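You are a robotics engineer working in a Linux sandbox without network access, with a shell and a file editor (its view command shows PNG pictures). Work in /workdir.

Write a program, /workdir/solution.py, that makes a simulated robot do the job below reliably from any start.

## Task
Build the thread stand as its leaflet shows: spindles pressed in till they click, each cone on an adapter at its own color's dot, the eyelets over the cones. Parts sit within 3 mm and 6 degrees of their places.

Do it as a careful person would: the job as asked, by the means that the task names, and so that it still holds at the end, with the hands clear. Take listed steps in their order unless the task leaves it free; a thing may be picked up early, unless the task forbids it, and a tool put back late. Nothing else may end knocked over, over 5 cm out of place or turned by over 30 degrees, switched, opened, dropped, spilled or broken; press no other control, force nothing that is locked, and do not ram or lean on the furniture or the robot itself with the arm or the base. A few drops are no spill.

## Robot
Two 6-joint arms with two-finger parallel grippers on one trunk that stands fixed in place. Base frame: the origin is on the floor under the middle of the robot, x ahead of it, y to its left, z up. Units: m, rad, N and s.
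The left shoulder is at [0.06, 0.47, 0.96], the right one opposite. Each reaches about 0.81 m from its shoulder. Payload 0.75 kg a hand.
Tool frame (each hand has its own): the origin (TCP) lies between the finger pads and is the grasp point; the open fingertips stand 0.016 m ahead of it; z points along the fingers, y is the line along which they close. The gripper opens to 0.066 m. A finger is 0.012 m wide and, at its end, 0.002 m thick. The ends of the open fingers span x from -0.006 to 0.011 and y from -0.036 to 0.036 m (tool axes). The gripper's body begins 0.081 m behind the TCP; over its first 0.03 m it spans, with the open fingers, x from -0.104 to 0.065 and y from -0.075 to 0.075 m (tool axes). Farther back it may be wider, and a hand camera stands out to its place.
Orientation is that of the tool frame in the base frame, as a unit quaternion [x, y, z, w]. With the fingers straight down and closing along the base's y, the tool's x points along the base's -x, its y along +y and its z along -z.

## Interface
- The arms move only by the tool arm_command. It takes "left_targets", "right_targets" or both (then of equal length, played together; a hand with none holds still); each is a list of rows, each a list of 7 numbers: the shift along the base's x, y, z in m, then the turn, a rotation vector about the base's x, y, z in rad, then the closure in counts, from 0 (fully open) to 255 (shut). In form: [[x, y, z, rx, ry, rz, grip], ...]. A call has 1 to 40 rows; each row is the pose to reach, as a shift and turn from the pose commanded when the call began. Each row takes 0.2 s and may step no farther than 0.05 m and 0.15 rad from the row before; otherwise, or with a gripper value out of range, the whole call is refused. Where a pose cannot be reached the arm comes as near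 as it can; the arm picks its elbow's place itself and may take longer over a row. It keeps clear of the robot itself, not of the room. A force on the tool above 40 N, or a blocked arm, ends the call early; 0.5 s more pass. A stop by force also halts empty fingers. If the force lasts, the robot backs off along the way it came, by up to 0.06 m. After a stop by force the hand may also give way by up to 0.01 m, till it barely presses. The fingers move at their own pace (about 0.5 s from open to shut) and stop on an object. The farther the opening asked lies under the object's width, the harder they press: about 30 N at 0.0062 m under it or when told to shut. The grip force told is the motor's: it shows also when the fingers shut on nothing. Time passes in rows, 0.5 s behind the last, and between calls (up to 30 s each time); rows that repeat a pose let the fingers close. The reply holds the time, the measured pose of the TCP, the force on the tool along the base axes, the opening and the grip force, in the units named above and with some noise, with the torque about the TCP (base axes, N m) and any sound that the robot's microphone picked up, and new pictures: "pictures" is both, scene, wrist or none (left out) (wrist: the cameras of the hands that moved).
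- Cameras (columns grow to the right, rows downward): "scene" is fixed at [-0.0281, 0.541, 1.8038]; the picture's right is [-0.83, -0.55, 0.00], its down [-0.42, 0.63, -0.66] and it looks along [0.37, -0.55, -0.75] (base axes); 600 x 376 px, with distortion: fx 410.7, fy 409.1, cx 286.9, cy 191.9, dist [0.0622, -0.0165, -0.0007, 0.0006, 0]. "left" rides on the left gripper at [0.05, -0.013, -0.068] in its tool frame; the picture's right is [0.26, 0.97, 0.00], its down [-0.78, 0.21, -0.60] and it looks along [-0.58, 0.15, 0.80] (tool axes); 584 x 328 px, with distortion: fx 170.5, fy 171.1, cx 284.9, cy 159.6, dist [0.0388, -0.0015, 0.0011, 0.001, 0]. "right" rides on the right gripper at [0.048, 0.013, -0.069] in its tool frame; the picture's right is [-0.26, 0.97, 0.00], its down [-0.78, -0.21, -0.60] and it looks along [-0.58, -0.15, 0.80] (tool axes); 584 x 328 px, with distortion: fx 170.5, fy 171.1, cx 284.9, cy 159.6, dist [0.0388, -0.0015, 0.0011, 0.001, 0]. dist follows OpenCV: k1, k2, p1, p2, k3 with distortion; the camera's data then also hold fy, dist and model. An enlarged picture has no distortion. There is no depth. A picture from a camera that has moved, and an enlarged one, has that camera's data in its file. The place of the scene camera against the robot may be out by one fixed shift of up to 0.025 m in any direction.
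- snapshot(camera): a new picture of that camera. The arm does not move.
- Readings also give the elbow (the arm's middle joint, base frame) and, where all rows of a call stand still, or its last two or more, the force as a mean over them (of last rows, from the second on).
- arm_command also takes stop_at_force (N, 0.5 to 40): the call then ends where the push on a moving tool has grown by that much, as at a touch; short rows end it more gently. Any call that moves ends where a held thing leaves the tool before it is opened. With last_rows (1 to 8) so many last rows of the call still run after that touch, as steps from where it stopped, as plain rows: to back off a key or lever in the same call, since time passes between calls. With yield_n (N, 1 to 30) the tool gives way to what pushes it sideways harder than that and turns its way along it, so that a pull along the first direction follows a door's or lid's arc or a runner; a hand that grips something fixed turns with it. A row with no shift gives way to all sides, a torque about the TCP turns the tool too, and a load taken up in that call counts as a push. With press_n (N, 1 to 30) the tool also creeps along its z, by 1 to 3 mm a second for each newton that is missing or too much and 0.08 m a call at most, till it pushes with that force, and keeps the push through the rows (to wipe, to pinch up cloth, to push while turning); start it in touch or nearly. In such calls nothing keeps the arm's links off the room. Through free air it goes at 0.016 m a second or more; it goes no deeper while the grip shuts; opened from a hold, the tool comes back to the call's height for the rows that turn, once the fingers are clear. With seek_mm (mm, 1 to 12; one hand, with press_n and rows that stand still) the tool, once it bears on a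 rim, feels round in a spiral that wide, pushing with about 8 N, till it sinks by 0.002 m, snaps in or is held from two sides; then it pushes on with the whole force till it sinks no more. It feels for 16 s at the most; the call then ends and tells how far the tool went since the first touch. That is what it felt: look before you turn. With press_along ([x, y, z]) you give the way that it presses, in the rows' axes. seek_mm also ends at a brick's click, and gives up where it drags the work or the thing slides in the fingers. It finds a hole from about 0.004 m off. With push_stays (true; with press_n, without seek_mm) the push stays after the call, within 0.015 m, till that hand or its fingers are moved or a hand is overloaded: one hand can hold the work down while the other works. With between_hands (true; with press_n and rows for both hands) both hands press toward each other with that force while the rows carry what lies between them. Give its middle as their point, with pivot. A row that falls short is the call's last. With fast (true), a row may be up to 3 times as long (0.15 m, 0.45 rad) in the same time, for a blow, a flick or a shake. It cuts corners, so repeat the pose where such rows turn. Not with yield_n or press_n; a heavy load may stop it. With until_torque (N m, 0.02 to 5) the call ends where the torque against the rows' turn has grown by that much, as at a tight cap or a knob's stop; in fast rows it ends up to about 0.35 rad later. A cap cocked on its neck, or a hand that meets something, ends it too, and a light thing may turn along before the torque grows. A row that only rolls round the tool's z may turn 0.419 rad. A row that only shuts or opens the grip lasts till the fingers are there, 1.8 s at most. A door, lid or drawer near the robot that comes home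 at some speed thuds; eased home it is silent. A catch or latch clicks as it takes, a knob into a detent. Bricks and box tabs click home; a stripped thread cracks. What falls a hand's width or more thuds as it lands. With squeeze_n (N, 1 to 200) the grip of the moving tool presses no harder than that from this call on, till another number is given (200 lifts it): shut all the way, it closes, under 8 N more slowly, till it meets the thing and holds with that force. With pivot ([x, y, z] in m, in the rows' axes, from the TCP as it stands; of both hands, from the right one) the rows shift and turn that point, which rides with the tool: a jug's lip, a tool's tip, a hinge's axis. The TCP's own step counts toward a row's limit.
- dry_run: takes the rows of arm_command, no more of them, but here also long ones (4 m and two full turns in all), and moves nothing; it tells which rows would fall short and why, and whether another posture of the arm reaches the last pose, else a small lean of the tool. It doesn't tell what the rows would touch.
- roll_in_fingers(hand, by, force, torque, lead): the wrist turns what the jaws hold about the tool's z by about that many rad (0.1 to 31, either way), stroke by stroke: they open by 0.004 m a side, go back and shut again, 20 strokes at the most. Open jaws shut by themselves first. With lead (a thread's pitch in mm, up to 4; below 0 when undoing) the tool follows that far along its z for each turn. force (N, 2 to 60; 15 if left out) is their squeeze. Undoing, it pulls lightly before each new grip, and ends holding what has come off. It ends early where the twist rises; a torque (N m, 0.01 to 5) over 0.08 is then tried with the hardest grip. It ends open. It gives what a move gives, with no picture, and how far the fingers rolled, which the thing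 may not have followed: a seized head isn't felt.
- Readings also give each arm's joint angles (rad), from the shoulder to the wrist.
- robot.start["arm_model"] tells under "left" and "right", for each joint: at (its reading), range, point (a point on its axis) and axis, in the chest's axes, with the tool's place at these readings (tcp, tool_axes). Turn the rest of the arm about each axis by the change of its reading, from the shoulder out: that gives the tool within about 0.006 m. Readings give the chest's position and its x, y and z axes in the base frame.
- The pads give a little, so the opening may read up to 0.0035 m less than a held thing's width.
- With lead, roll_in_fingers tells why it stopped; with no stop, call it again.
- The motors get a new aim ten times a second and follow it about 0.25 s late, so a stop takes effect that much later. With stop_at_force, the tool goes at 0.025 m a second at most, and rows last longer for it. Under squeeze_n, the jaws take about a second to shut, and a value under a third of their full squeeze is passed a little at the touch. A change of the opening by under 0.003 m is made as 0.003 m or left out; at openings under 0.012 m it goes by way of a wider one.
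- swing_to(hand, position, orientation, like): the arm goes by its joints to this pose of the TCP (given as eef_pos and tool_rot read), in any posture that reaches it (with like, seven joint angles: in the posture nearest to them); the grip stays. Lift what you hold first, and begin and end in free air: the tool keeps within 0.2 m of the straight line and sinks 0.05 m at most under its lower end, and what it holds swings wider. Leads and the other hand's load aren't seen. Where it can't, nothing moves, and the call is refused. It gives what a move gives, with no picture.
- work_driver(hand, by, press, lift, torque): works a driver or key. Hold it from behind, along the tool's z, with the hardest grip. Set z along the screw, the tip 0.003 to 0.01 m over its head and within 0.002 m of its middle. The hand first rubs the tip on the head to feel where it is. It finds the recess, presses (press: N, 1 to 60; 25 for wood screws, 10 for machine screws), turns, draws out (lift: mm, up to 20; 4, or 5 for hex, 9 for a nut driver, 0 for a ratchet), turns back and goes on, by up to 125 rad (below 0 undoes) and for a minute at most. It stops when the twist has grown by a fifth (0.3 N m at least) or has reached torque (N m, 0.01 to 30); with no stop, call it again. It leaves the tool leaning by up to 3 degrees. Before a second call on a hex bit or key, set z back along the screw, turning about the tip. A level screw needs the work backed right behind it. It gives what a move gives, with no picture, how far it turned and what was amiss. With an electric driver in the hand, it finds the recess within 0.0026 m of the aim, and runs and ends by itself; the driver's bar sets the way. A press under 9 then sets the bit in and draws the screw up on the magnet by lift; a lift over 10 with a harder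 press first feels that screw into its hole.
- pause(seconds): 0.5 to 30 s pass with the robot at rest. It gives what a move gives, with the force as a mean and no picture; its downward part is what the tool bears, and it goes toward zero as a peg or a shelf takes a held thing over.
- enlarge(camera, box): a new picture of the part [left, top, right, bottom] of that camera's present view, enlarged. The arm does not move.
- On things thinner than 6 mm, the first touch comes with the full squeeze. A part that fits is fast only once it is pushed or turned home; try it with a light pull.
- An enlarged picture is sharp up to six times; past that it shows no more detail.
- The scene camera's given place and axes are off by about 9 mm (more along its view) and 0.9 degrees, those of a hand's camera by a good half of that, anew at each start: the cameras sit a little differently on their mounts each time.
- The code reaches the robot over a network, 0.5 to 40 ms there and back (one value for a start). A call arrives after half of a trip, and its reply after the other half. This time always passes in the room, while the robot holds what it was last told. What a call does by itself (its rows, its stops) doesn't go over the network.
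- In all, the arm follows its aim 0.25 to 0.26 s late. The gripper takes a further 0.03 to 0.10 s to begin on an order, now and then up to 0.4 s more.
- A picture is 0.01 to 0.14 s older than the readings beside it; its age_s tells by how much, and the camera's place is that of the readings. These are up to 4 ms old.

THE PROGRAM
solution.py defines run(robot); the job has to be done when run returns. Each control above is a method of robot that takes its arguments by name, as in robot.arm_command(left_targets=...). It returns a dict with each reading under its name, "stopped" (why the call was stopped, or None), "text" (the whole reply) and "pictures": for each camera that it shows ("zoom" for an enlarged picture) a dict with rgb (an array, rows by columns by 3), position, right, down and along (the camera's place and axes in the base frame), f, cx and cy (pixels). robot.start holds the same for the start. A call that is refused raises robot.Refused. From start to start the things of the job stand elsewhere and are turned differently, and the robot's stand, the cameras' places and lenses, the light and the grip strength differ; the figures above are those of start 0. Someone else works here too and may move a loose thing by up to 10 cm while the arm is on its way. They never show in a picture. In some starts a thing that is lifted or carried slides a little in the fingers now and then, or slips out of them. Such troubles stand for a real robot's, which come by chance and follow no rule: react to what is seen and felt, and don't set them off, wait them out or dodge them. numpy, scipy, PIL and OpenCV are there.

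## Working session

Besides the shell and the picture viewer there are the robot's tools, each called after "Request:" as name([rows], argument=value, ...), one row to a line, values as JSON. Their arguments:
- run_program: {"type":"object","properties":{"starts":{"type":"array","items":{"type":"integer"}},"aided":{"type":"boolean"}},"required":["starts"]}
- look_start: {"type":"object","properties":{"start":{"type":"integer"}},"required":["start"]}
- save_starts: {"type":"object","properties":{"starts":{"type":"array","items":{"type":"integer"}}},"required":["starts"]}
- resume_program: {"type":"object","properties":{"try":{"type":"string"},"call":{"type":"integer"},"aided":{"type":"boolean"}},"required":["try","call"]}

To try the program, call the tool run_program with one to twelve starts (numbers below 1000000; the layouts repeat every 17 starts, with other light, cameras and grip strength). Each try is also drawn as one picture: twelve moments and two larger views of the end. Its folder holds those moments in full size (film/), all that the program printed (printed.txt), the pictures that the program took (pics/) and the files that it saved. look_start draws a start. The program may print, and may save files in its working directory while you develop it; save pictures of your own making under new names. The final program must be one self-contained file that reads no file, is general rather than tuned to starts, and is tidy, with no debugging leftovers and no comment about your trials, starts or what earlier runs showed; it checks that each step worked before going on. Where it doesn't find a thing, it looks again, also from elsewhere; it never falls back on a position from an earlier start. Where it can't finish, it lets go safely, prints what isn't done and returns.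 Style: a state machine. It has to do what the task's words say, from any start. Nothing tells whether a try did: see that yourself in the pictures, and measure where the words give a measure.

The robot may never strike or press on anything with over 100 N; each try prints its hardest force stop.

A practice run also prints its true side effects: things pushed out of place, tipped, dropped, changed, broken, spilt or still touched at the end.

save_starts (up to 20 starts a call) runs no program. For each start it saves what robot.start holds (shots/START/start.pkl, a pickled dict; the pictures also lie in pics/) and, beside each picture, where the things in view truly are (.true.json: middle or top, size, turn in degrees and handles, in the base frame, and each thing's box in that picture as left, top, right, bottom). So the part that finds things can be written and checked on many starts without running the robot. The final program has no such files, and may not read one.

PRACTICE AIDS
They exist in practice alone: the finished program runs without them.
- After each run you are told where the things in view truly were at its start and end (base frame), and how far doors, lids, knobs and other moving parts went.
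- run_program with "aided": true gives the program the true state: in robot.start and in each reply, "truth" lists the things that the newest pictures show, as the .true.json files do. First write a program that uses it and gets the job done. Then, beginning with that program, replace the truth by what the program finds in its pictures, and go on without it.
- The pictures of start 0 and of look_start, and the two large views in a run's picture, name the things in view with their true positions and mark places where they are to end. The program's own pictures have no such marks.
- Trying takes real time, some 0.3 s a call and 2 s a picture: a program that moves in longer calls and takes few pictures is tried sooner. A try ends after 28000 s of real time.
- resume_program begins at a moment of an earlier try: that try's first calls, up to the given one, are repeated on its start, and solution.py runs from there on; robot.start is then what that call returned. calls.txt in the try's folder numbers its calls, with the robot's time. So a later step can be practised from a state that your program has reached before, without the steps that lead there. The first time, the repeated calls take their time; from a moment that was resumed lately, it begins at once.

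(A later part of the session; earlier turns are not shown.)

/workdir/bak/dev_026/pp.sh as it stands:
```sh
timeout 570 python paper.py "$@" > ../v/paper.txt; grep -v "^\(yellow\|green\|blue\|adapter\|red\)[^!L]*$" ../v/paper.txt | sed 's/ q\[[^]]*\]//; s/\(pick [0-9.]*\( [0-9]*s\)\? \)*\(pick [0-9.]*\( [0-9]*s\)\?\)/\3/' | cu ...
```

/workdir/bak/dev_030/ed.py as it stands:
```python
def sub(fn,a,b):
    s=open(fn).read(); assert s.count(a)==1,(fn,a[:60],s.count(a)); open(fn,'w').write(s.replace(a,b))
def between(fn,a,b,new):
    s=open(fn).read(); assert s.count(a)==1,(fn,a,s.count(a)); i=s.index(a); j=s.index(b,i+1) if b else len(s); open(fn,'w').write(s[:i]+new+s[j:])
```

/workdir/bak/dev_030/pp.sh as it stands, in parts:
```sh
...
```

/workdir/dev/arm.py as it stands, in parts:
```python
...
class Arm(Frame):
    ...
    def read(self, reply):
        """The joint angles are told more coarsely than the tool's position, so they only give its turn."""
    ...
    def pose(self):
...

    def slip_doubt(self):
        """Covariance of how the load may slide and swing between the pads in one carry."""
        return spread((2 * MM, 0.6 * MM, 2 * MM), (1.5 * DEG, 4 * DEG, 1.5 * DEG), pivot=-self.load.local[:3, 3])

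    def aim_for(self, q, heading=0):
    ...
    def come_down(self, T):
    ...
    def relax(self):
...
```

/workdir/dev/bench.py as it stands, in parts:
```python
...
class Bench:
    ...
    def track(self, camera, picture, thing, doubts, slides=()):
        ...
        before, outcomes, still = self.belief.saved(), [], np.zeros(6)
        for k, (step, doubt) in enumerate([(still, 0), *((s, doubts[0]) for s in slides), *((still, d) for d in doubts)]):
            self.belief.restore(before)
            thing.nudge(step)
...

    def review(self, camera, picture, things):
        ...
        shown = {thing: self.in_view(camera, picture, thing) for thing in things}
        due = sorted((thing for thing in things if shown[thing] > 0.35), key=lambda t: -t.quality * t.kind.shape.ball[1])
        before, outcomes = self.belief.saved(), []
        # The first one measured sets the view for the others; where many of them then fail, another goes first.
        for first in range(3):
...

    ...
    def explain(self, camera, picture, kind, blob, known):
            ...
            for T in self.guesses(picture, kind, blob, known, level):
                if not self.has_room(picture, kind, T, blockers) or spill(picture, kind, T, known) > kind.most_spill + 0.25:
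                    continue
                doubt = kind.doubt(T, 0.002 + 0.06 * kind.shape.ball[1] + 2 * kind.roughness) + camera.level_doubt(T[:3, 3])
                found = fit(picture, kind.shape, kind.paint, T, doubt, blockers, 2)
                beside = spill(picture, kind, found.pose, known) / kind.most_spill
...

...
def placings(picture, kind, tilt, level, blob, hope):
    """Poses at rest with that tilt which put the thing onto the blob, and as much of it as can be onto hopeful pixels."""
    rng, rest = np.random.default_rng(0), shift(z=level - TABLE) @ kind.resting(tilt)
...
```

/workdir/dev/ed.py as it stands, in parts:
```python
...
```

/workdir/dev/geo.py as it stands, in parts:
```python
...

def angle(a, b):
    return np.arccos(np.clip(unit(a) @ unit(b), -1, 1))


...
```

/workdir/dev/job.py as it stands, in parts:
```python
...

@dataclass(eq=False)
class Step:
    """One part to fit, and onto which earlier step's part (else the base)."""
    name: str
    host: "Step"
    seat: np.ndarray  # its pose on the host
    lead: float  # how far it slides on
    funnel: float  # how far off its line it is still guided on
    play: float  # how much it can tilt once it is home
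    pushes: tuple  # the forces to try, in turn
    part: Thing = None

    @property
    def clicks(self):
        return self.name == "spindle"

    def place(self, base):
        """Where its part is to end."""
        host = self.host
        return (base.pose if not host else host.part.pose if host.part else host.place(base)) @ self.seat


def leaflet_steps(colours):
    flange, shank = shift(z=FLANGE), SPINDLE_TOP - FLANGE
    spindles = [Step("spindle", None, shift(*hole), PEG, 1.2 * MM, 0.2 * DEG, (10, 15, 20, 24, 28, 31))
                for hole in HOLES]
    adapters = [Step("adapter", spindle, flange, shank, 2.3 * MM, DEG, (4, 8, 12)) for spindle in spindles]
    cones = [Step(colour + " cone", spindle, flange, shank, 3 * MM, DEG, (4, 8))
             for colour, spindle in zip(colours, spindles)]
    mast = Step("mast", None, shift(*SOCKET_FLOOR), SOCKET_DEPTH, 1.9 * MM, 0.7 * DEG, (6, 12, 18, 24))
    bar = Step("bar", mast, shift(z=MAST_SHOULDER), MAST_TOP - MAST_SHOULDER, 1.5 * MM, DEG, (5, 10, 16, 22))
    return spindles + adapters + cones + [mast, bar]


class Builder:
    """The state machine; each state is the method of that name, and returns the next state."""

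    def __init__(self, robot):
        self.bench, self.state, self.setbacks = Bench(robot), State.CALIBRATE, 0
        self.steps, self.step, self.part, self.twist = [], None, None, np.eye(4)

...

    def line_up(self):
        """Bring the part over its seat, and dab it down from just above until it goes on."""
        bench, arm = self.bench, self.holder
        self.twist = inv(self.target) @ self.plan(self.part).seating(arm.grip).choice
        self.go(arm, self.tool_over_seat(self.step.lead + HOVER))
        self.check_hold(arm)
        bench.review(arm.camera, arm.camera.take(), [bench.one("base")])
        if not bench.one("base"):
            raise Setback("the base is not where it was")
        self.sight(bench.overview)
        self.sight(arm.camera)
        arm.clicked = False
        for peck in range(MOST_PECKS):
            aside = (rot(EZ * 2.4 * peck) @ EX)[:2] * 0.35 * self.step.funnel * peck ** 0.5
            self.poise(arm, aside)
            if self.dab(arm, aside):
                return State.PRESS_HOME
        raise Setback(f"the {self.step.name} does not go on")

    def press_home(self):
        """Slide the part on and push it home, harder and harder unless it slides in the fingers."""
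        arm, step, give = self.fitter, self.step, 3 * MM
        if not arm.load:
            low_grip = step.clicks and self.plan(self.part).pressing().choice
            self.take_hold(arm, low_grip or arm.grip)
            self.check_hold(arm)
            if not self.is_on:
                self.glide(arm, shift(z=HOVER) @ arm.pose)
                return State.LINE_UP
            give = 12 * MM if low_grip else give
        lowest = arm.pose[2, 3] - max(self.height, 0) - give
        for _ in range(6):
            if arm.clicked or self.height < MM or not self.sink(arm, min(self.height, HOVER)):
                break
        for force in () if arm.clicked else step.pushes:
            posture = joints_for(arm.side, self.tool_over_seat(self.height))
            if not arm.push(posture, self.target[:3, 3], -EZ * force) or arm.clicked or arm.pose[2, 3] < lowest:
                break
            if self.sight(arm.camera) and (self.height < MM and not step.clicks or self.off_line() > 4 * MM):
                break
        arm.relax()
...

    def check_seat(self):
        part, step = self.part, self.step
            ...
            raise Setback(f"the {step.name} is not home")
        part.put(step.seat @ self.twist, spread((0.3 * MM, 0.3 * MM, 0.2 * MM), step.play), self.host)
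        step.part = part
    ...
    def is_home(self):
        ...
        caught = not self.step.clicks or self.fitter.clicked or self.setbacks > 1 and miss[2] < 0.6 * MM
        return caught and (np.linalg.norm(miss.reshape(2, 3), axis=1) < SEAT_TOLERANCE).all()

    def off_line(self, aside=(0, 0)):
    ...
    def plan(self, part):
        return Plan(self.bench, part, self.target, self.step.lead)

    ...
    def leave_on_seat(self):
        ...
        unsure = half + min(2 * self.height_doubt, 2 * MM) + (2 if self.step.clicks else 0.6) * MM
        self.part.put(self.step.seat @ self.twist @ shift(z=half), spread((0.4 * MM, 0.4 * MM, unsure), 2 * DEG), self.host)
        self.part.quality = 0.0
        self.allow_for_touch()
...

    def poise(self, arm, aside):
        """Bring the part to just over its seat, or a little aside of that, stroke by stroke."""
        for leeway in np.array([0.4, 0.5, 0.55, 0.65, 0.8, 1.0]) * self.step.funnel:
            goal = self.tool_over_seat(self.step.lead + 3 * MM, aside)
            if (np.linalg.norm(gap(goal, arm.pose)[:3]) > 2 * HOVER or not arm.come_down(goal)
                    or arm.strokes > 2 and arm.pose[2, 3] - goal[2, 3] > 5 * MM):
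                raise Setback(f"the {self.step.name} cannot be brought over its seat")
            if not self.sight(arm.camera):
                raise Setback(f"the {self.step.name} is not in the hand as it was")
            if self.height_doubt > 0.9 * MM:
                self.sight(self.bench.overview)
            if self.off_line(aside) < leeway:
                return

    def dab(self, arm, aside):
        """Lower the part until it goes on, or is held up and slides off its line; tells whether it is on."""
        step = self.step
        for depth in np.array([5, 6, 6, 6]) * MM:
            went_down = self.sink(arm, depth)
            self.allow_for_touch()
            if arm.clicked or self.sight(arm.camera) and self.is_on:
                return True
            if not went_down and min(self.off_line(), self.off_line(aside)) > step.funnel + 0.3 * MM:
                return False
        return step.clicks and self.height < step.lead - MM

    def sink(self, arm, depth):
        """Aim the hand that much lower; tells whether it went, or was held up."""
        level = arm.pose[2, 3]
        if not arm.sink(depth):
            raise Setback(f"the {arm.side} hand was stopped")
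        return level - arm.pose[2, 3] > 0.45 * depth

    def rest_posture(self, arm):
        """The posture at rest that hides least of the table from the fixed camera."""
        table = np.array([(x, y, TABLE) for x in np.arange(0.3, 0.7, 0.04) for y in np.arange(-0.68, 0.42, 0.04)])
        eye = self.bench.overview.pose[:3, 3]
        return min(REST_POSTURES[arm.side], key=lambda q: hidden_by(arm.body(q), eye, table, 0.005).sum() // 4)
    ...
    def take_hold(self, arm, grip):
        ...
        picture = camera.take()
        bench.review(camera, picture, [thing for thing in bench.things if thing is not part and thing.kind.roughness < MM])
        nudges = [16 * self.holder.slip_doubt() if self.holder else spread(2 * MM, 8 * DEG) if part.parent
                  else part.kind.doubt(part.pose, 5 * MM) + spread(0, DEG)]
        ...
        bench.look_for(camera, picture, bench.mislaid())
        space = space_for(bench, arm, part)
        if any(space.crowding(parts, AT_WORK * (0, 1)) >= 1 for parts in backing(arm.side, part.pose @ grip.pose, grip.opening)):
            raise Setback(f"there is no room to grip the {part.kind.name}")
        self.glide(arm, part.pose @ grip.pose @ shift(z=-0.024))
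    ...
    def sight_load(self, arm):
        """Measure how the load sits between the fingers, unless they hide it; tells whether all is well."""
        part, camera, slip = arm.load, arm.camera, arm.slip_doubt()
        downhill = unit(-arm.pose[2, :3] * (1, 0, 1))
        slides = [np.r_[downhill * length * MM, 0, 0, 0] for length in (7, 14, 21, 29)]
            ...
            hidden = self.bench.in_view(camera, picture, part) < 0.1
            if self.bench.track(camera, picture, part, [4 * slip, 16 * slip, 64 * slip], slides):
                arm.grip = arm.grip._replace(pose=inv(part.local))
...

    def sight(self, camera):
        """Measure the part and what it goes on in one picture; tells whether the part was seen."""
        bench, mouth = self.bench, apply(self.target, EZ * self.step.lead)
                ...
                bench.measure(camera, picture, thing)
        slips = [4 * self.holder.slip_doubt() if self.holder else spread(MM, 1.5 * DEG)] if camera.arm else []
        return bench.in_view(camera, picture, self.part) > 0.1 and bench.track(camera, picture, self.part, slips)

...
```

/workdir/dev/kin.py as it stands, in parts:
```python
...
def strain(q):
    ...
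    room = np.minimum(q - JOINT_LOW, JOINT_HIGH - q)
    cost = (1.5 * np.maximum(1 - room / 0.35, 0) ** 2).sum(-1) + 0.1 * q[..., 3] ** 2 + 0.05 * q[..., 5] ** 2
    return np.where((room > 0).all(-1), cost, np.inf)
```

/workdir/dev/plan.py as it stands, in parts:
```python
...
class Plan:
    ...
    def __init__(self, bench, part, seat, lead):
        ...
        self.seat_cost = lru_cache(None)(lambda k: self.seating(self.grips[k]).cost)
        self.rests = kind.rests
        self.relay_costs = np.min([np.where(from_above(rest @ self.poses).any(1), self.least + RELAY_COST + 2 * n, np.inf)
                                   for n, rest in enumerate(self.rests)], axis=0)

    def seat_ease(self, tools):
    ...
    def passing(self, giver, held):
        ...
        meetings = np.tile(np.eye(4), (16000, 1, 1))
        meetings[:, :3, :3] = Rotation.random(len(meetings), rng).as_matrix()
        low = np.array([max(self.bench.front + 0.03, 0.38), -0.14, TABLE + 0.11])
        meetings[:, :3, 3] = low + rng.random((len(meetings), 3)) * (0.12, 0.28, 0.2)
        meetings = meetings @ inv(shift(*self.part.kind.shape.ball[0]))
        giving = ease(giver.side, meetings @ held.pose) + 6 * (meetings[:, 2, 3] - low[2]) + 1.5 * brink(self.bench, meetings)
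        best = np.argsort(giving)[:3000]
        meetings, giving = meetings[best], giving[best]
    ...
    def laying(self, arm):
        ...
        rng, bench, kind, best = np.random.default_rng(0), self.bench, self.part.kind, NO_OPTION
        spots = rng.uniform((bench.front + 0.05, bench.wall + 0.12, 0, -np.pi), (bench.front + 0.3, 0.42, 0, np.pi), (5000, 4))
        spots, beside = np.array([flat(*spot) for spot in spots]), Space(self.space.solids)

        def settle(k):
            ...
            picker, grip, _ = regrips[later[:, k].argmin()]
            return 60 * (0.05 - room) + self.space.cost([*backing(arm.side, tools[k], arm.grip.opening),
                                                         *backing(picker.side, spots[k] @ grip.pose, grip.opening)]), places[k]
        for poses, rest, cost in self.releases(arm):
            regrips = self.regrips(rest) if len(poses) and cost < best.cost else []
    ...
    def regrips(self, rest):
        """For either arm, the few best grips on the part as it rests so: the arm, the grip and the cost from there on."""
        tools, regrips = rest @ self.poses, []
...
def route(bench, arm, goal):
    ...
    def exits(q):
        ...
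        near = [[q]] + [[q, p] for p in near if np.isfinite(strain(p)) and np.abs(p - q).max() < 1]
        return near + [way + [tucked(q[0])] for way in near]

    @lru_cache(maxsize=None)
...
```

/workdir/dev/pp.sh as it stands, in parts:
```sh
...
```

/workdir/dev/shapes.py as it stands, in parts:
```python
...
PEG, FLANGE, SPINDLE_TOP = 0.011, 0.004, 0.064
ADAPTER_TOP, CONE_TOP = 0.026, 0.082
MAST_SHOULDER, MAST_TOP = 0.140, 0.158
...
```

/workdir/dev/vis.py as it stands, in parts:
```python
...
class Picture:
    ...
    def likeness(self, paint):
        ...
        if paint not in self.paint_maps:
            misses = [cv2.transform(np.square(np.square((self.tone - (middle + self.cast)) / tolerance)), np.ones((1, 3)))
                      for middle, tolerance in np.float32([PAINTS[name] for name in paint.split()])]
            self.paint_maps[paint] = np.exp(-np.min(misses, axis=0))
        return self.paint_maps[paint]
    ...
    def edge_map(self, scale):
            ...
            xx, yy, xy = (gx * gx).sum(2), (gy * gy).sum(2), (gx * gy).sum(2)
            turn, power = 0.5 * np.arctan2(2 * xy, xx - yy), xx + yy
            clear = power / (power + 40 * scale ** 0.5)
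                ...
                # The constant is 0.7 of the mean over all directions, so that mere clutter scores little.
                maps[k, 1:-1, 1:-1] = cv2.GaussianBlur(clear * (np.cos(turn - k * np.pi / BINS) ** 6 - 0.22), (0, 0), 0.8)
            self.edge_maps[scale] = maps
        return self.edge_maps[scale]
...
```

```bash
cd /workdir/dev; cp -r /workdir/dev /workdir/bak/dev_033; cat > f6.py <<'E'
from ed import *
sub('plan.py',"        return near + [way + [tucked(q[0])] for way in near]\n",
"        return near + [way + [way[-1] + share * (tucked(q[0]) - way[-1])] for way in near for share in (0.4, 1)]\n")
# slip doubts
sub('arm.py','''    def slip_doubt(self):
        """Covariance of how the load may slide and swing between the pads in one carry."""
        return spread((2 * MM, 0.6 * MM, 2 * MM), (1.5 * DEG, 4 * DEG, 1.5 * DEG), pivot=-self.load.local[:3, 3])
''','''    def slip_doubt(self, times=1):
        """Covariance of how the load may slide and swing between the pads in one carry, or so many times as far."""
        slide, squeeze = 2 * MM * times, min(times, 2)
        return spread((slide, 0.6 * MM * squeeze, slide), np.array([1.5 * squeeze, 4 * times, 1.5 * squeeze]) * DEG,
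                      pivot=-self.load.local[:3, 3])
''')
sub('job.py',"[16 * self.holder.slip_doubt() if self.holder","[self.holder.slip_doubt(4) if self.holder")
sub('job.py',"part, camera, slip = arm.load, arm.camera, arm.slip_doubt()\n","part, camera, slips = arm.load, arm.camera, [arm.slip_doubt(times) for times in (2, 4, 8)]\n")
sub('job.py',"[4 * slip, 16 * slip, 64 * slip], slides","slips, slides")
sub('job.py','''        slips = [4 * self.holder.slip_doubt() if self.holder else spread(MM, 1.5 * DEG)] if camera.arm else []
''','''        slip = self.holder.slip_doubt(2) if self.holder else spread(MM, 1.5 * DEG)
        slips = [slip] if camera.arm or not self.part.kind.round else []
''')
# steps
between('job.py','@dataclass(eq=False)\nclass Step:','class Builder:','''@dataclass(eq=False)
class Step:
    """One part to fit, and onto which earlier step's part (else the base)."""
    name: str
    host: "Step"
    seat: np.ndarray  # its pose on the host
    lead: float  # how far it slides on
    funnel: float  # how far off its line it is still guided on
    play: float  # how much it can tilt once it is home
    pushes: tuple  # the forces to try, in turn
    skirt: float = 0.0  # how far it comes down over its host before it is guided
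    part: Thing = None

    @property
    def clicks(self):
        return self.name == "spindle"

    @property
    def true_seat(self):
        """Its pose on the base, with nothing askew."""
        return self.host.true_seat @ self.seat if self.host else self.seat

    def place(self, base):
        """Where its part is to end."""
        host = self.host
        return (base.pose if not host else host.part.pose if host.part else host.place(base)) @ self.seat


def leaflet_steps(colours):
    flange, shank = shift(z=FLANGE), SPINDLE_TOP - FLANGE
    spindles = [Step("spindle", None, shift(*hole), PEG, 1.2 * MM, 0.2 * DEG, (10, 15, 20, 24, 28, 31))
                for hole in HOLES]
    adapters = [Step("adapter", spindle, flange, shank, 2.3 * MM, DEG, (4, 8, 12)) for spindle in spindles]
    cones = [Step(colour + " cone", spindle, flange, ADAPTER_TOP, 2.9 * MM, DEG, (4, 8), shank - ADAPTER_TOP)
             for colour, spindle in zip(colours, spindles)]
    mast = Step("mast", None, shift(*SOCKET_FLOOR), SOCKET_DEPTH, 1.9 * MM, 0.7 * DEG, (6, 12, 18, 24))
    bar = Step("bar", mast, shift(z=MAST_SHOULDER), MAST_TOP - MAST_SHOULDER, 1.5 * MM, DEG, (5, 10, 16, 22))
    return spindles + adapters + cones + [mast, bar]


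''')
between('job.py','    def line_up(self):','    def check_seat(self):','''    def line_up(self):
        """Bring the part over its seat, and dab it down from just above until it goes on."""
        bench, arm, step = self.bench, self.holder, self.step
        self.twist = inv(self.target) @ self.plan(self.part).seating(arm.grip).choice
        self.go(arm, self.tool_over_seat(step.lead + step.skirt + HOVER))
        self.check_hold(arm)
        bench.review(arm.camera, arm.camera.take(), [bench.one("base")])
        if not bench.one("base"):
            raise Setback("the base is not where it was")
        self.sight(bench.overview)
        self.sight(arm.camera)
        if step.skirt:
            self.glide(arm, self.tool_over_seat(step.lead + step.skirt + HOVER / 2))
            self.glide(arm, self.tool_over_seat(step.lead + HOVER), free=False)
        arm.clicked = False
        for peck in range(MOST_PECKS):
            aside = (rot(EZ * 2.4 * peck) @ EX)[:2] * 0.3 * step.funnel * peck ** 0.75
            self.poise(arm, aside)
            if self.dab(arm, aside):
                return State.PRESS_HOME
        raise Setback(f"the {step.name} does not go on")

    def press_home(self):
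        """Slide the part on and push it home, harder and harder unless it slides in the fingers."""
        arm, step, give = self.fitter, self.step, 3 * MM
        if not arm.load:
            low_grip = step.clicks and self.plan(self.part).pressing().choice
            self.take_hold(arm, low_grip or arm.grip)
            self.check_hold(arm)
            if not self.is_on:
                self.glide(arm, shift(z=HOVER) @ arm.pose)
                return State.LINE_UP
            give = 12 * MM if low_grip else give
        lowest = arm.pose[2, 3] - max(self.height, 0) - give
        for _ in range(6):
            if arm.clicked or self.height < MM or not self.sink(arm, min(self.height, HOVER)):
                break
        for force in () if arm.clicked else step.pushes:
            posture = joints_for(arm.side, self.tool_over_seat(self.height))
            if not arm.push(posture, self.target[:3, 3], -EZ * force) or arm.clicked or arm.pose[2, 3] < lowest:
                break
            if self.look(arm) and (self.height < 1.7 * MM and not step.clicks or self.off_line() > 4 * MM):
                break
        arm.relax()
        if not (arm.clicked or self.is_on):
            raise Setback(f"the {step.name} does not go on")
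        if step.name == "bar":
            self.straighten(arm)
        self.leave_on_seat()
        self.let_go(arm)
        return State.CHECK_SEAT

''')
sub('job.py',"part.put(step.seat @ self.twist, spread((0.3","part.put(step.seat, spread((0.3")
sub('job.py','''        return caught and (np.linalg.norm(miss.reshape(2, 3), axis=1) < SEAT_TOLERANCE).all()
''','''        plumb = self.step.name != "bar" or self.setbacks > 1 or self.lean > -1.5 * MM
        return caught and plumb and (np.linalg.norm(miss.reshape(2, 3), axis=1) < SEAT_TOLERANCE).all()

    @property
    def lean(self):
        """How far the part is behind its true place on the base."""
        return (inv(self.bench.one("base").pose @ self.step.true_seat) @ self.part.pose)[0, 3]
''')
sub('job.py',"Plan(self.bench, part, self.target, self.step.lead)","Plan(self.bench, part, self.target, self.step.lead + self.step.skirt)")
between('job.py','    def poise(self, arm, aside):','    def sink(self, arm, depth):','''    def poise(self, arm, aside):
        """Bring the part to just over its seat, or a little aside of that, stroke by stroke."""
        held_up = 0
        for leeway in np.array([0.4, 0.5, 0.55, 0.65, 0.8, 1.0]) * self.step.funnel:
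            goal = self.tool_over_seat(self.step.lead + 3 * MM, aside)
            arrived = np.linalg.norm(gap(goal, arm.pose)[:3]) < 2 * HOVER and arm.come_down(goal)
            held_up = held_up + 1 if arm.pose[2, 3] - goal[2, 3] > 4 * MM else 0
            if not arrived or held_up > 2:
                raise Setback(f"the {self.step.name} cannot be brought over its seat")
            if not self.look(arm):
                raise Setback(f"the {self.step.name} is not in the hand as it was")
            if self.off_line(aside) < leeway:
                return

    def dab(self, arm, aside):
        """Lower the part until it goes on, or is held up and slides off its line; tells whether it is on."""
        step = self.step
        for depth in np.array([5, 6, 6, 6]) * MM:
            went_down = self.sink(arm, depth)
            self.allow_for_touch()
            if arm.clicked or self.look(arm) and self.is_on:
                return True
            if not went_down and min(self.off_line(), self.off_line(aside)) > step.funnel + 0.3 * MM:
                return False
        return step.clicks and self.height < step.lead - MM

    def straighten(self, arm):
        """The mast has play in its socket and, under the bar, stays tipped forward if left so; draw it upright."""
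        upright = self.bench.one("base").pose @ self.step.true_seat @ shift(x=MM, z=self.height)
        for _ in range(3):
            self.glide(arm, upright @ inv(self.part.local), free=False)
            self.allow_for_touch()
            self.sight(self.bench.overview)
            if self.lean > -0.5 * MM:
                return

''')
sub('job.py','''    def sight(self, camera):
''','''    def look(self, arm):
        """Sight the seat from the hand, and from the fixed camera too if that leaves the part's height in doubt."""
        seen = self.sight(arm.camera)
        if seen and self.height_doubt > 0.9 * MM:
            self.sight(self.bench.overview)
        return seen

    def sight(self, camera):
''')
E
python f6.py; cat >> t5.py <<'E'
import time; t=time.time(); w=route(bench,arm,goal); print(w,time.time()-t)
E
python t5.py | tail -1
```

```text
[array([ 1.05,  0.8 ,  0.79, -0.62,  0.63, -2.4 ]), array([ 1.05,  0.23,  1.17, -0.37,  1.12, -1.44]), array([ 0.9 ,  0.52,  1.2 , -1.06,  1.2 , -1.62]), array([ 0.9 ,  0.56,  1.3 , -1.12,  1.13, -1.48])] 0.63395094871521
```

```bash
cd /workdir/dev; python - <<'E'
from ed import *
sub('job.py','''        upright = self.bench.one("base").pose @ self.step.true_seat @ shift(x=MM, z=self.height)
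        for _ in range(3):
            self.glide(arm, upright @ inv(self.part.local), free=False)
''','''        for back in np.array([1, 2.2, 3.4]) * MM:
            upright = self.bench.one("base").pose @ self.step.true_seat @ shift(x=back, z=self.height)
            self.glide(arm, upright @ inv(self.part.local), free=False)
''')
E
cat > t6.py <<'E'
from rp import *
for f in ('0568_SET_DOWN','0583_SET_DOWN','0599_LINE_UP'):
    B=load(rdir('033_start208')+f'/st/{f}.pkl'); bench=B.bench; arm=B.holder
    for s in B.steps: s.skirt=0
    P=B.plan(B.part); tool=B.target@arm.grip.pose
    print(f,desc(arm.grip),P.seating(arm.grip).cost,P.seat_ease(tool[None]))
    for T in (tool,tool@shift(z=-.025),tool@shift(z=-STAND_OFF),shift(z=.033)@tool):
        q=joints_for('right',T); print(q,strain(q),[round(P.space.room(s,S,.05)*1e3,1) for s,S in limb('right',q,arm.grip.opening)])
E
python t6.py
```

```text
0568_SET_DOWN h19 w32/42 l29 c3.5 inf [inf]
[ 0.66  0.55  0.79 -0.34  1.42  0.72] 0.18641072995134444 [np.float64(8.1), 50.0, 50.0]
[ 0.67  0.53  0.75 -0.34  1.48  0.72] 0.32608595984801486 [np.float64(13.8), 50.0, 50.0]
[ 0.7   0.52  0.67 -0.35  1.57  0.71] 0.6805886816728657 [np.float64(39.1), 50.0, 50.0]
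[ 0.66  0.62  0.54 -0.34  1.58  0.67] inf [np.float64(19.5), 50.0, 50.0]
0583_SET_DOWN h18 w32/42 l29 c3.5 inf [inf]
[ 0.66  0.55  0.79 -0.34  1.42  0.72] 0.17788737735133878 [np.float64(8.1), 50.0, 50.0]
[ 0.68  0.53  0.75 -0.34  1.48  0.71] 0.31698607912851084 [np.float64(13.9), 50.0, 50.0]
[ 0.7   0.52  0.67 -0.35  1.57  0.7 ] 0.6724710796236486 [np.float64(38.9), 50.0, 50.0]
[ 0.66  0.62  0.55 -0.34  1.58  0.66] inf [np.float64(20.0), 50.0, 50.0]
0599_LINE_UP h18 w32/42 l30 c3.5 0.9567863198060755 [0.96]
[ 0.66  0.54  0.8  -0.34  1.41  0.72] 0.16655966818786522 [np.float64(8.1), 50.0, 50.0]
[ 0.68  0.53  0.75 -0.35  1.48  0.72] 0.2967226666563198 [np.float64(13.9), 50.0, 50.0]
[ 0.7   0.52  0.68 -0.35  1.56  0.71] 0.631150669842933 [np.float64(38.8), 50.0, 50.0]
[ 0.66  0.62  0.56 -0.34  1.57  0.66] 1.4865174565095158 [np.float64(19.8), 50.0, 50.0]
```

```bash
cd /workdir/dev; python - <<'E'
from ed import *
sub('kin.py','''    cost = (1.5 * np.maximum(1 - room / 0.35, 0) ** 2).sum(-1) + 0.1 * q[..., 3] ** 2 + 0.05 * q[..., 5] ** 2
''','''    cramp = 1.5 * np.maximum(1 - room / 0.35, 0) ** 2 + 12 * np.maximum(1 - room / 0.05, 0) ** 2
    cost = cramp.sum(-1) + 0.1 * q[..., 3] ** 2 + 0.05 * q[..., 5] ** 2
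''')
E
cat paper.py | head -60; (sh pp.sh 0 1 2 3 4 5 6 7 8 > ../v/pp1.txt 2>&1); cat ../v/pp1.txt | cut -c1-200 | head -80
```

```text
"""dry run of the real state machine on recorded surveys with perfect moves and no pictures"""
from harness import *
import harness
OUT=[]
def follow(s,postures,free=True): s.joints=postures[-1]-s.offset; return True
def open_to(s,w):
    s.closure=SHUT if w==0 else 0; s.width=s.want if w==0 else w
def push(s,q,p,f): s.clicked=True; return True
Arm.follow=follow; Arm.open_to=open_to; Arm.push=push; Arm.relax=lambda s:True
Arm.strokes=0; Arm.come_down=lambda s,T:s.glide(T); Arm.sink=lambda s,d:s.glide(shift(z=-d)@s.pose)
Camera.take=lambda s,points=None:None
for n in ('review','track','measure','look_for','study','panorama','in_view'): setattr(Bench,n,lambda *a,**k:True)
Builder.sight=lambda s,c:setattr(s.part,'quality',1) or True; Builder.height_doubt=0
H0=Builder.take_hold
def take_hold(s,arm,g):
    arm.want=g.width; OUT.append(f'{arm.side[0].upper()}:{desc(g)}'); return H0(s,arm,g)
Builder.take_hold=take_hold
def timed(cls,name,tag):
    f=getattr(cls,name)
    def g(*a,**k):
        t=time.process_time(); r=f(*a,**k); t=time.process_time()-t
        if tag=='route':
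            if r is None: OUT.append('ROUTE-FAIL')
            if t>2: OUT.append(f'route {t:.0f}s')
        elif tag!='pick' or t>2 or r is not a[1]: OUT.append(f'{tag} {r.cost:.1f}'+(f'{r.choice[:2,3]} yaw{yaw_of(r.choice)/DEG:.0f}' if tag=='LAY' and r.choice is not None else f'{r.choice[0][:3,3]-(a[0].bench.front,0,TABLE)}' if tag=='pass' and r.choice else '')+(f' {t:.0f}s' if t>2 else ''))
        return r
    setattr(cls,name,g)
timed(Plan,'laying','LAY'); timed(Plan,'picking','pick'); timed(Plan,'passing','pass'); timed(job,'route','route')
L0=Builder.line_up
def line_up(s):
    r=L0(s); a=s.holder; OUT.append(f'seat {s.plan(s.part).seating(a.grip).cost:.1f} q{np.round(a.posture,1)}'.replace('  ',' ')); return r
Builder.line_up=line_up
def paper(L,only=None):
    Plan.pass_costs.clear()
    B=load(f'../data/sv{L}.pkl'); B.state=State.NEXT_STEP; B.steps=leaflet_steps([s.name.split()[0] for s in B.steps[8:12]]); lines=[f'== L{L}']; t0=time.process_time()
    while B.state is not State.END:
        try:
            if len(OUT)>22: raise Setback('LOOP')
            B.state=getattr(B,B.state.name.lower())()
        except Setback as e:
            OUT.append(f'!!! {B.state.name} {e}'); save(B,f'../data/fail{L}_{B.steps.index(B.step)}.pkl')
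            part=B.part or next(iter(B.bench.loose(B.step.name)),None) or Thing(B.bench.belief,KINDS[B.step.name],np.eye(4),spread(0,0))
            for a in B.bench.arms: a.load=None; a.joints=B.rest_posture(a)-a.offset
            part.put(B.step.seat,spread(0,0),B.host); B.step.part=part; B.state=State.NEXT_STEP
        if B.state is State.NEXT_STEP and OUT: lines.append(f'{B.step.name[:7]:7} '+' '.join(OUT)); OUT.clear()
    print('\n'.join(lines)+f'\ncpu {time.process_time()-t0:.0f}',flush=True)
if __name__=='__main__':
    from multiprocessing import Pool
    with Pool(2) as P: P.map(paper,[int(a) for a in sys.argv[1:]] or range(17),1)
== L0
spindle pick 2.4 R:h24 w11/25 l60 c0.9 seat 1.1
spindle pick 5.1 8s R:h44 w11/25 l-60 c1.9 seat 1.0
spindle pick 6.5 2s L:h2 w4/18 l90 c2.6 pass 2.0[0.13 0.03 0.12] 19s R:h31 w11/25 l0 c0.6 seat 0.1
spindle pick 7.0 L:h24 w11/19 l105 c1.7 pass 1.8[0.13 0.03 0.12] 4s R:h50 w11/25 l0 c1.4 seat 0.1
mast    pick 2.3 R:h99 w24/38 l-45 c1.2 seat 0.8
bar     pick 3.9 R:h19 w32/42 l30 c3.5 seat 0.2
cpu 51
== L1
spindle pick 5.5 9s L:h16 w11/25 l-75 c0.7 pass 2.1[0.13 0.11 0.11] 2s R:h50 w11/25 l30 c1.4 seat 0.3
spindle pick 6.2 2s L:h2 w4/18 l90 c2.3 pass 2.1[ 0.08 -0.13  0.11] 12s R:h40 w11/25 l30 c1.0 seat 0.2
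spindle pick 6.5 L:h2 w4/18 l90 c2.6 pass 1.3[0.1  0.11 0.11] 4s R:h31 w11/25 l15 c0.6 seat 0.1
spindle pick 6.4 L:h2 w4/18 l90 c2.6 pass 1.7[0.11 0.12 0.14] 15s R:h31 w11/25 l15 c0.6 seat 0.1
adapter pick 10.8 L:h20 w22/36 l-45 c1.4 pass 5.7 LAY 2.2[ 0.4  -0.14] yaw46 pick 1.5 R:h19 w22/36 l0 c1.1 seat 0.4
mast    pick 2.5 R:h99 w8/22 l-45 c1.5 seat 0.7
bar     pick 5.9 R:h18 w32/42 l45 c4.1 seat 0.6
cpu 84
== L2
spindle pick 7.1 4s L:h24 w11/25 l105 c0.9 pass 2.4[0.11 0.06 0.12] 6s R:h51 w11/25 l45 c1.4 seat 0.4
spindle pick 5.3 L:h24 w11/25 l-75 c0.6 pass 2.7[0.15 0.02 0.19] 3s R:h55 w11/25 l30 c1.8 seat 0.2
spindle pick 6.2 4s R:h41 w11/25 l75 c1.3 seat 4.2
spindle pick 11.6 3s L:h2 w4/18 l90 c5.5 pass 2.2[0.13 0.01 0.18] 14s R:h40 w11/25 l30 c0.9 seat 0.2
mast    pick 2.2 R:h99 w24/38 l-45 c1.2 seat 0.7
bar     pick 5.5 R:h18 w32/42 l45 c4.1 seat 0.5
cpu 89
== L3
spindle pick 4.3 R:h41 w11/25 l75 c1.3 seat 2.4
spindle pick 5.4 5s L:h16 w11/25 l-75 c0.7 pass 2.5[0.17 0.04 0.12] R:h50 w11/25 l30 c1.4 seat 0.2
spindle pick 6.3 L:h2 w4/18 l90 c2.6 pass 1.7[ 0.16 -0.02  0.16] 22s R:h31 w11/25 l15 c0.5 seat 0.1
spindle pick 11.2 3s L:h2 w4/14 l90 c4.6 pass 1.0[ 0.1  -0.12  0.1 ] 5s R:h23 w11/25 l0 c0.4 seat 0.0
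mast    pick 2.1 R:h99 w24/38 l-45 c1.1 seat 0.7
bar     pick 3.9 R:h19 w32/42 l30 c3.4 seat 0.2
cpu 62
== L4
spindle pick 5.7 R:h36 w11/21 l-60 c3.1 seat 2.0
spindle pick 6.4 L:h2 w4/18 l90 c2.3 pass 1.5[ 0.1  -0.09  0.11] 5s R:h40 w11/25 l15 c0.9 seat 0.1
spindle pick 7.0 5s L:h19 w11/25 l60 c1.7 pass 2.9[ 0.12 -0.09  0.1 ] R:h54 w11/25 l45 c1.9 seat 0.5
spindle pick 8.7 2s L:h2 w4/18 l90 c3.1 pass 1.3[ 0.13 -0.11  0.15] 6s R:h31 w11/25 l15 c0.5 seat 0.1
mast    pick 3.9 R:h121 w24/38 l-75 c1.9 seat 1.4
bar     pick 6.0 R:h19 w32/42 l30 c3.5 seat 2.5
cpu 77
== L5
spindle pick 5.4 L:h16 w11/25 l-75 c0.8 pass 3.3[0.15 0.02 0.19] 6s R:h51 w11/25 l45 c1.4 seat 0.4
spindle pick 5.6 2s L:h18 w11/25 l-75 c1.3 pass 2.8[0.09 0.13 0.15] 3s R:h50 w11/25 l30 c1.4 seat 0.2
spindle pick 7.0 5s L:h19 w11/25 l60 c1.7 pass 3.6[ 0.07 -0.08  0.13] R:h54 w11/25 l45 c1.9 seat 0.5
spindle pick 9.7 R:h55 w11/21 l60 c3.7 seat 2.5
mast    pick 3.7 R:h121 w24/38 l-75 c1.9 seat 1.5
bar     pick 5.1 R:h18 w32/42 l45 c4.1 seat 0.5
cpu 78
== L6
spindle pick 5.9 3s R:h19 w11/19 l-45 c2.0 seat 1.3
spindle pick 6.3 2s L:h2 w4/18 l90 c2.6 pass 1.6[0.19 0.08 0.15] 13s R:h31 w11/25 l15 c0.5 seat 0.1
spindle pick 6.6 3s L:h2 w4/18 l90 c2.6 pass 1.6[0.19 0.08 0.15] 14s R:h31 w11/25 l15 c0.5 seat 0.1
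spindle pick 6.9 3s L:h2 w4/18 l90 c3.1 pass 1.1[0.13 0.08 0.1 ] 6s R:h31 w11/25 l15 c0.5 seat 0.1
mast    pick 1.5 R:h98 w24/38 l15 c1.4 seat 0.1
bar     pick 3.7 R:h19 w32/42 l30 c3.4 seat 0.2
cpu 87
== L7
spindle pick 6.4 L:h2 w4/18 l90 c2.3 pass 2.1[0.16 0.04 0.19] 16s R:h40 w11/25 l30 c1.0 seat 0.2
spindle pick 7.1 5s L:h19 w11/25 l60 c1.7 pass 3.3[0.12 0.   0.16] R:h54 w11/25 l45 c1.9 seat 0.5
spindle pick 10.5 2s L:h2 w4/18 l90 c3.2 pass 1.7[0.16 0.07 0.16] 16s R:h31 w11/25 l15 c0.5 seat 0.1
spindle pick 10.6 L:h2 w4/14 l90 c5.2 pass 1.5[ 0.09 -0.09  0.11] 21s R:h31 w11/25 l0 c0.6 seat 0.0
mast    pick 2.5 R:h99 w8/22 l-45 c1.5 seat 0.7
bar     pick 4.5 R:h19 w32/42 l30 c3.4 seat 0.6
cpu 124
== L8
spindle pick 5.3 4s L:h26 w11/25 l105 c0.4 pass 2.2[0.13 0.02 0.12] 4s R:h50 w11/25 l30 c1.3 seat 0.2
spindle pick 5.3 L:h16 w11/25 l-75 c0.7 pass 2.2[0.18 0.01 0.13] R:h50 w11/25 l30 c1.3 seat 0.2
spindle pick 5.4 L:h24 w11/25 l105 c0.9 pass 1.7[0.16 0.03 0.12] 4s R:h50 w11/25 l0 c1.4 seat 0.0
spindle pick 10.2 2s R:h25 w11/25 l90 c1.1 LAY 5.2[ 0.43 -0.36] yaw-54 pick 3.1 R:h27 w11/25 l60 c1.4 seat 1.1
mast    pick 1.6 R:h78 w24/38 l30 c1.3 seat 0.2
bar     pick 12.5 R:h20 w32/42 l15 c3.0 LAY 3.7[ 0.46 -0.56] yaw58 pick 3.5 R:h20 w32/42 l15 c2.8 seat 0.6
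cpu 51
```

```bash
cd /workdir/dev; (sh pp.sh 9 10 11 12 13 14 15 16 > ../v/pp2.txt 2>&1); grep -E "==|!!!|FAIL|LAY|mast|bar" ../v/pp2.txt | cut -c1-200
```

```text
== L10
mast    pick 1.7 R:h78 w24/38 l30 c1.4 seat 0.2
bar     pick 3.7 R:h19 w32/42 l30 c3.5 seat 0.2
== L9
mast    pick 3.1 R:h121 w24/38 l-60 c1.8 seat 1.0
bar     pick 5.0 R:h18 w32/42 l45 c4.1 seat 0.5
== L12
mast    pick 3.2 R:h121 w24/38 l-60 c1.8 seat 1.0
bar     pick 5.1 R:h18 w32/42 l45 c4.1 seat 0.5
== L11
mast    pick 2.5 R:h99 w8/22 l-45 c1.5 seat 0.7
bar     pick 6.3 R:h18 w32/42 l45 c4.2 seat 0.5
== L14
mast    pick 1.7 R:h78 w24/38 l30 c1.2 seat 0.4
bar     pick 3.7 R:h19 w32/42 l30 c3.5 seat 0.2
== L13
mast    pick 1.7 R:h78 w24/38 l30 c1.4 seat 0.2
bar     pick 5.4 R:h18 w32/42 l45 c4.1 seat 0.5
== L16
mast    pick 2.1 R:h99 w24/38 l-45 c1.1 seat 0.7
bar     pick 4.5 R:h19 w32/42 l30 c3.5 seat 0.2
== L15
spindle pick inf 3s pick 11.9 L:h102 w8/22 l-45 c2.1 LAY 10.0[0.48 0.27] yaw171 pick 8.2 3s L:h2 w4/12 l90 c4.2 pass 1.0[ 0.12 -0.06  0.1 ] R:h31 w11/25 l15 c0.5 seat 0.1
mast    pick 7.7 L:h48 w8/22 l135 c1.1 pass 2.1[0.1  0.17 0.09] R:h99 w24/38 l-45 c1.1 seat 0.7
bar     pick 3.8 R:h19 w32/42 l30 c3.5 seat 0.3
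```

```bash
cd /workdir/dev; cat > build.py <<'E'
"""concatenate the modules into one file: build.py [out]"""
import re,sys
HEAD='''"""Builds the thread stand: spindles, adapters, cones, mast and guide bar, in the leaflet's order.

The parts are found by fitting their shapes to the pictures. One filter keeps the poses of all things together with
the errors of arms and cameras, so that each part is steered by where it is seen against its seat. The job itself is
the state machine `Builder` at the end.
"""
from collections import namedtuple
from dataclasses import dataclass
from enum import Enum, auto
from functools import cached_property, lru_cache
from itertools import permutations

import cv2
import numpy as np
from scipy.spatial import ConvexHull
from scipy.spatial.transform import Rotation
'''
out=[HEAD.rstrip('\n')]
for m in 'geo kin shapes vis belief arm kinds bench plan job'.split():
    lines=[l for l in open(f'/workdir/dev/{m}.py').read().split('\n') if not re.match(r'(from \S+ )?import ',l)]
    out.append('\n'.join(lines).strip('\n'))
open(sys.argv[1] if len(sys.argv)>1 else '/workdir/dev/final.py','w').write('\n\n\n'.join(out).replace('Rotation\n\n\n#','Rotation\n\n#')+'\n')
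E
python build.py; wc final.py; python -c "import final"; python -m pyflakes final.py 2>&1 | head; awk 'length>120{print FILENAME":"FNR": "length}' geo.py kin.py shapes.py vis.py belief.py arm.py kinds.py bench.py plan.py job.py; cat /workdir/solution.py
python - <<'E'
import ast,collections,re
src=open('/workdir/dev/final.py').read(); t=ast.parse(src)
names=[]
for n in t.body:
    if isinstance(n,(ast.FunctionDef,ast.ClassDef)): names.append(n.name)
    if isinstance(n,ast.ClassDef): names+=[n.name+'.'+m.name for m in n.body if isinstance(m,ast.FunctionDef) and not m.name.startswith('__')]
    if isinstance(n,ast.Assign): names+=[x.id for tt in n.targets for x in ast.walk(tt) if isinstance(x,ast.Name)]
print('dup',[k for k,v in collections.Counter(names).items() if v>1])
print('unused',[k for k in names if len(re.findall(r'\b'+k.split('.')[-1]+r'\b',src))<2])
E
```

```text
  2404  14204 115451 final.py
python3.13: No module named pyflakes
vis.py:57: 122
vis.py:136: 122
bench.py:103: 122
bench.py:120: 121
bench.py:242: 124
bench.py:244: 124
bench.py:281: 122
plan.py:176: 122
plan.py:263: 126
plan.py:284: 127
plan.py:293: 127
plan.py:319: 122
job.py:343: 124
job.py:442: 123
job.py:452: 129
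import sys; sys.path.insert(0,'/workdir/dev')
import harness
def run(robot):
    harness.run(robot)
dup []
unused ['angle', 'wrap', 'CONE_TOP', 'Builder.calibrate', 'Builder.survey', 'Builder.next_step', 'Builder.make_room', 'Builder.hand_over', 'Builder.line_up', 'Builder.press_home', 'Builder.check_seat', 'Builder.recover', 'Builder.set_down', 'Builder.finish', 'run']
```

```bash
cd /workdir/dev; cat > f7.py <<'E'
from ed import *
between('geo.py','\n\ndef angle(a, b):',None,'')
sub('shapes.py','ADAPTER_TOP, CONE_TOP = 0.026, 0.082','ADAPTER_TOP = 0.026')
sub('harness.py','SH={k:v',"def angle(a,b): return np.arccos(np.clip(unit(a)@unit(b),-1,1))\nSH={k:v")
sub('vis.py','''            misses = [cv2.transform(np.square(np.square((self.tone - (middle + self.cast)) / tolerance)), np.ones((1, 3)))
                      for middle, tolerance in np.float32([PAINTS[name] for name in paint.split()])]
''','''            misses = [cv2.transform(np.square(np.square((self.tone - (middle + self.cast)) / leeway)), np.ones((1, 3)))
                      for middle, leeway in np.float32([PAINTS[name] for name in paint.split()])]
''')
sub('vis.py','''                maps[k, 1:-1, 1:-1] = cv2.GaussianBlur(clear * (np.cos(turn - k * np.pi / BINS) ** 6 - 0.22), (0, 0), 0.8)
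''','''                aligned = np.cos(slant - k * np.pi / BINS) ** 6 - 0.22
                maps[k, 1:-1, 1:-1] = cv2.GaussianBlur(clear * aligned, (0, 0), 0.8)
''')
sub('vis.py',"turn, power = 0.5 * np.arctan2","slant, power = 0.5 * np.arctan2")
sub('bench.py','''        for k, (step, doubt) in enumerate([(still, 0), *((s, doubts[0]) for s in slides), *((still, d) for d in doubts)]):
''','''        cases = [(still, 0), *((slide, doubts[0]) for slide in slides), *((still, doubt) for doubt in doubts)]
        for k, (step, doubt) in enumerate(cases):
''')
sub('bench.py','''        due = sorted((thing for thing in things if shown[thing] > 0.35), key=lambda t: -t.quality * t.kind.shape.ball[1])
''','''        due = sorted((thing for thing in things if shown[thing] > 0.35),
                     key=lambda thing: -thing.quality * thing.kind.shape.ball[1])
''')
sub('bench.py','''                if not self.has_room(picture, kind, T, blockers) or spill(picture, kind, T, known) > kind.most_spill + 0.25:
                    continue
                doubt = kind.doubt(T, 0.002 + 0.06 * kind.shape.ball[1] + 2 * kind.roughness) + camera.level_doubt(T[:3, 3])
''','''                if (not self.has_room(picture, kind, T, blockers)
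                        or spill(picture, kind, T, known) > kind.most_spill + 0.25):
                    continue
                sideways = 0.002 + 0.06 * kind.shape.ball[1] + 2 * kind.roughness
                doubt = kind.doubt(T, sideways) + camera.level_doubt(T[:3, 3])
''')
sub('bench.py','"""Poses at rest with that tilt which put the thing onto the blob, and as much of it as can be onto hopeful pixels."""','"""Poses at rest with that tilt which put the thing onto the blob, and most of it onto hopeful pixels."""')
sub('plan.py','''        self.rests = kind.rests
        self.relay_costs = np.min([np.where(from_above(rest @ self.poses).any(1), self.least + RELAY_COST + 2 * n, np.inf)
                                   for n, rest in enumerate(self.rests)], axis=0)
''','''        self.rests = kind.rests
        relays = [np.where(from_above(rest @ self.poses).any(1), 2 * n, np.inf) for n, rest in enumerate(self.rests)]
        self.relay_costs = self.least + RELAY_COST + np.min(relays, axis=0)
''')
sub('plan.py','''        giving = ease(giver.side, meetings @ held.pose) + 6 * (meetings[:, 2, 3] - low[2]) + 1.5 * brink(self.bench, meetings)
''','''        risks = 6 * (meetings[:, 2, 3] - low[2]) + 1.5 * brink(self.bench, meetings)
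        giving = ease(giver.side, meetings @ held.pose) + risks
''')
sub('plan.py','''        spots = rng.uniform((bench.front + 0.05, bench.wall + 0.12, 0, -np.pi), (bench.front + 0.3, 0.42, 0, np.pi), (5000, 4))
        spots, beside = np.array([flat(*spot) for spot in spots]), Space(self.space.solids)
''','''        low, high = (bench.front + 0.05, bench.wall + 0.12, 0, -np.pi), (bench.front + 0.3, 0.42, 0, np.pi)
        spots, beside = np.array([flat(*spot) for spot in rng.uniform(low, high, (5000, 4))]), Space(self.space.solids)
''')
sub('plan.py','''            return 60 * (0.05 - room) + self.space.cost([*backing(arm.side, tools[k], arm.grip.opening),
                                                         *backing(picker.side, spots[k] @ grip.pose, grip.opening)]), places[k]
''','''            stages = [*backing(arm.side, tools[k], arm.grip.opening),
                      *backing(picker.side, spots[k] @ grip.pose, grip.opening)]
            return 60 * (0.05 - room) + self.space.cost(stages), places[k]
''')
sub('plan.py','"""For either arm, the few best grips on the part as it rests so: the arm, the grip and the cost from there on."""','"""For either arm, the few best grips on the part as it rests so: the arm, the grip and the cost to come."""')
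sub('job.py','''        self.part.put(self.step.seat @ self.twist @ shift(z=half), spread((0.4 * MM, 0.4 * MM, unsure), 2 * DEG), self.host)
''','''        doubt = spread((0.4 * MM, 0.4 * MM, unsure), 2 * DEG)
        self.part.put(self.step.seat @ self.twist @ shift(z=half), doubt, self.host)
''')
sub('job.py','''        bench.review(camera, picture, [thing for thing in bench.things if thing is not part and thing.kind.roughness < MM])
''','''        landmarks = [thing for thing in bench.things if thing is not part and thing.kind.roughness < MM]
        bench.review(camera, picture, landmarks)
''')
sub('job.py','''        space = space_for(bench, arm, part)
        if any(space.crowding(parts, AT_WORK * (0, 1)) >= 1 for parts in backing(arm.side, part.pose @ grip.pose, grip.opening)):
''','''        space, stages = space_for(bench, arm, part), backing(arm.side, part.pose @ grip.pose, grip.opening)
        if any(space.crowding(parts, AT_WORK * (0, 1)) >= 1 for parts in stages):
''')
E
python f7.py; tail -c 300 geo.py; python build.py; awk 'length>120{print FILENAME":"FNR": "length}' final.py; python -c "import final"; grep -n "angle(\|wrap(" *.py | grep -v "^harness\|^final" | cut -c1-80 | head; sh pp.sh 6 | head -5
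```

```text
p whose z is the given axis."""
    z = unit(axis)
    x = unit(np.cross(EY if abs(z[1]) < 0.9 else EX, z))
    return pose(np.c_[x, np.cross(z, x), z], p)


def box_corners(low, high):
    return np.array([(x, y, z) for x in (low[0], high[0]) for y in (low[1], high[1]) for z in (low[2], high[2])])
f7.py:2:between('geo.py','\n\ndef angle(a, b):',None,'')
f7.py:4:sub('harness.py','SH={k:v',"def angle(a,b): return np.arccos(np.clip(uni
g2.py:18:        def res(p): return (wrap(true_aim(p)-Q)-X@p[6:]).ravel()
g2.py:23:        E=wrap(true_aim(s.x)-Q)
g4.py:10:        def res(p): return (wrap(true_aim(p)-Q)-X@p[6:]).ravel()
g4.py:12:        E=wrap(true_aim(s.x)-Q)-X[:,:,6:]@s.x[12:]; H=np.array([x['h'] 
g5.py:11:        def res(p): return (np.einsum('nij,nj->ni',J,wrap(true_aim(p)-Q
g6.py:21:        out.append(np.einsum('nij,nj->ni',J,wrap(joints_for(side,B)-Q)-
kin_old.py:57:        other = np.r_[q[:3], wrap(q[3] + np.pi), -q[4], wrap(q[5] 
p1.py:6:        t0=time.time(); o=Plan(b,t,base@shift(*HOLES[0]),PEG).picking(b.
== L6
spindle pick 5.9 3s R:h19 w11/19 l-45 c2.0 seat 1.3
spindle pick 6.3 2s L:h2 w4/18 l90 c2.6 pass 1.6[0.19 0.08 0.15] 14s R:h31 w11/25 l15 c0.5 seat 0.1
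spindle pick 6.6 3s L:h2 w4/18 l90 c2.6 pass 1.6[0.19 0.08 0.15] 15s R:h31 w11/25 l15 c0.5 seat 0.1
spindle pick 6.9 3s L:h2 w4/18 l90 c3.1 pass 1.1[0.13 0.08 0.1 ] 7s R:h31 w11/25 l15 c0.5 seat 0.1
```

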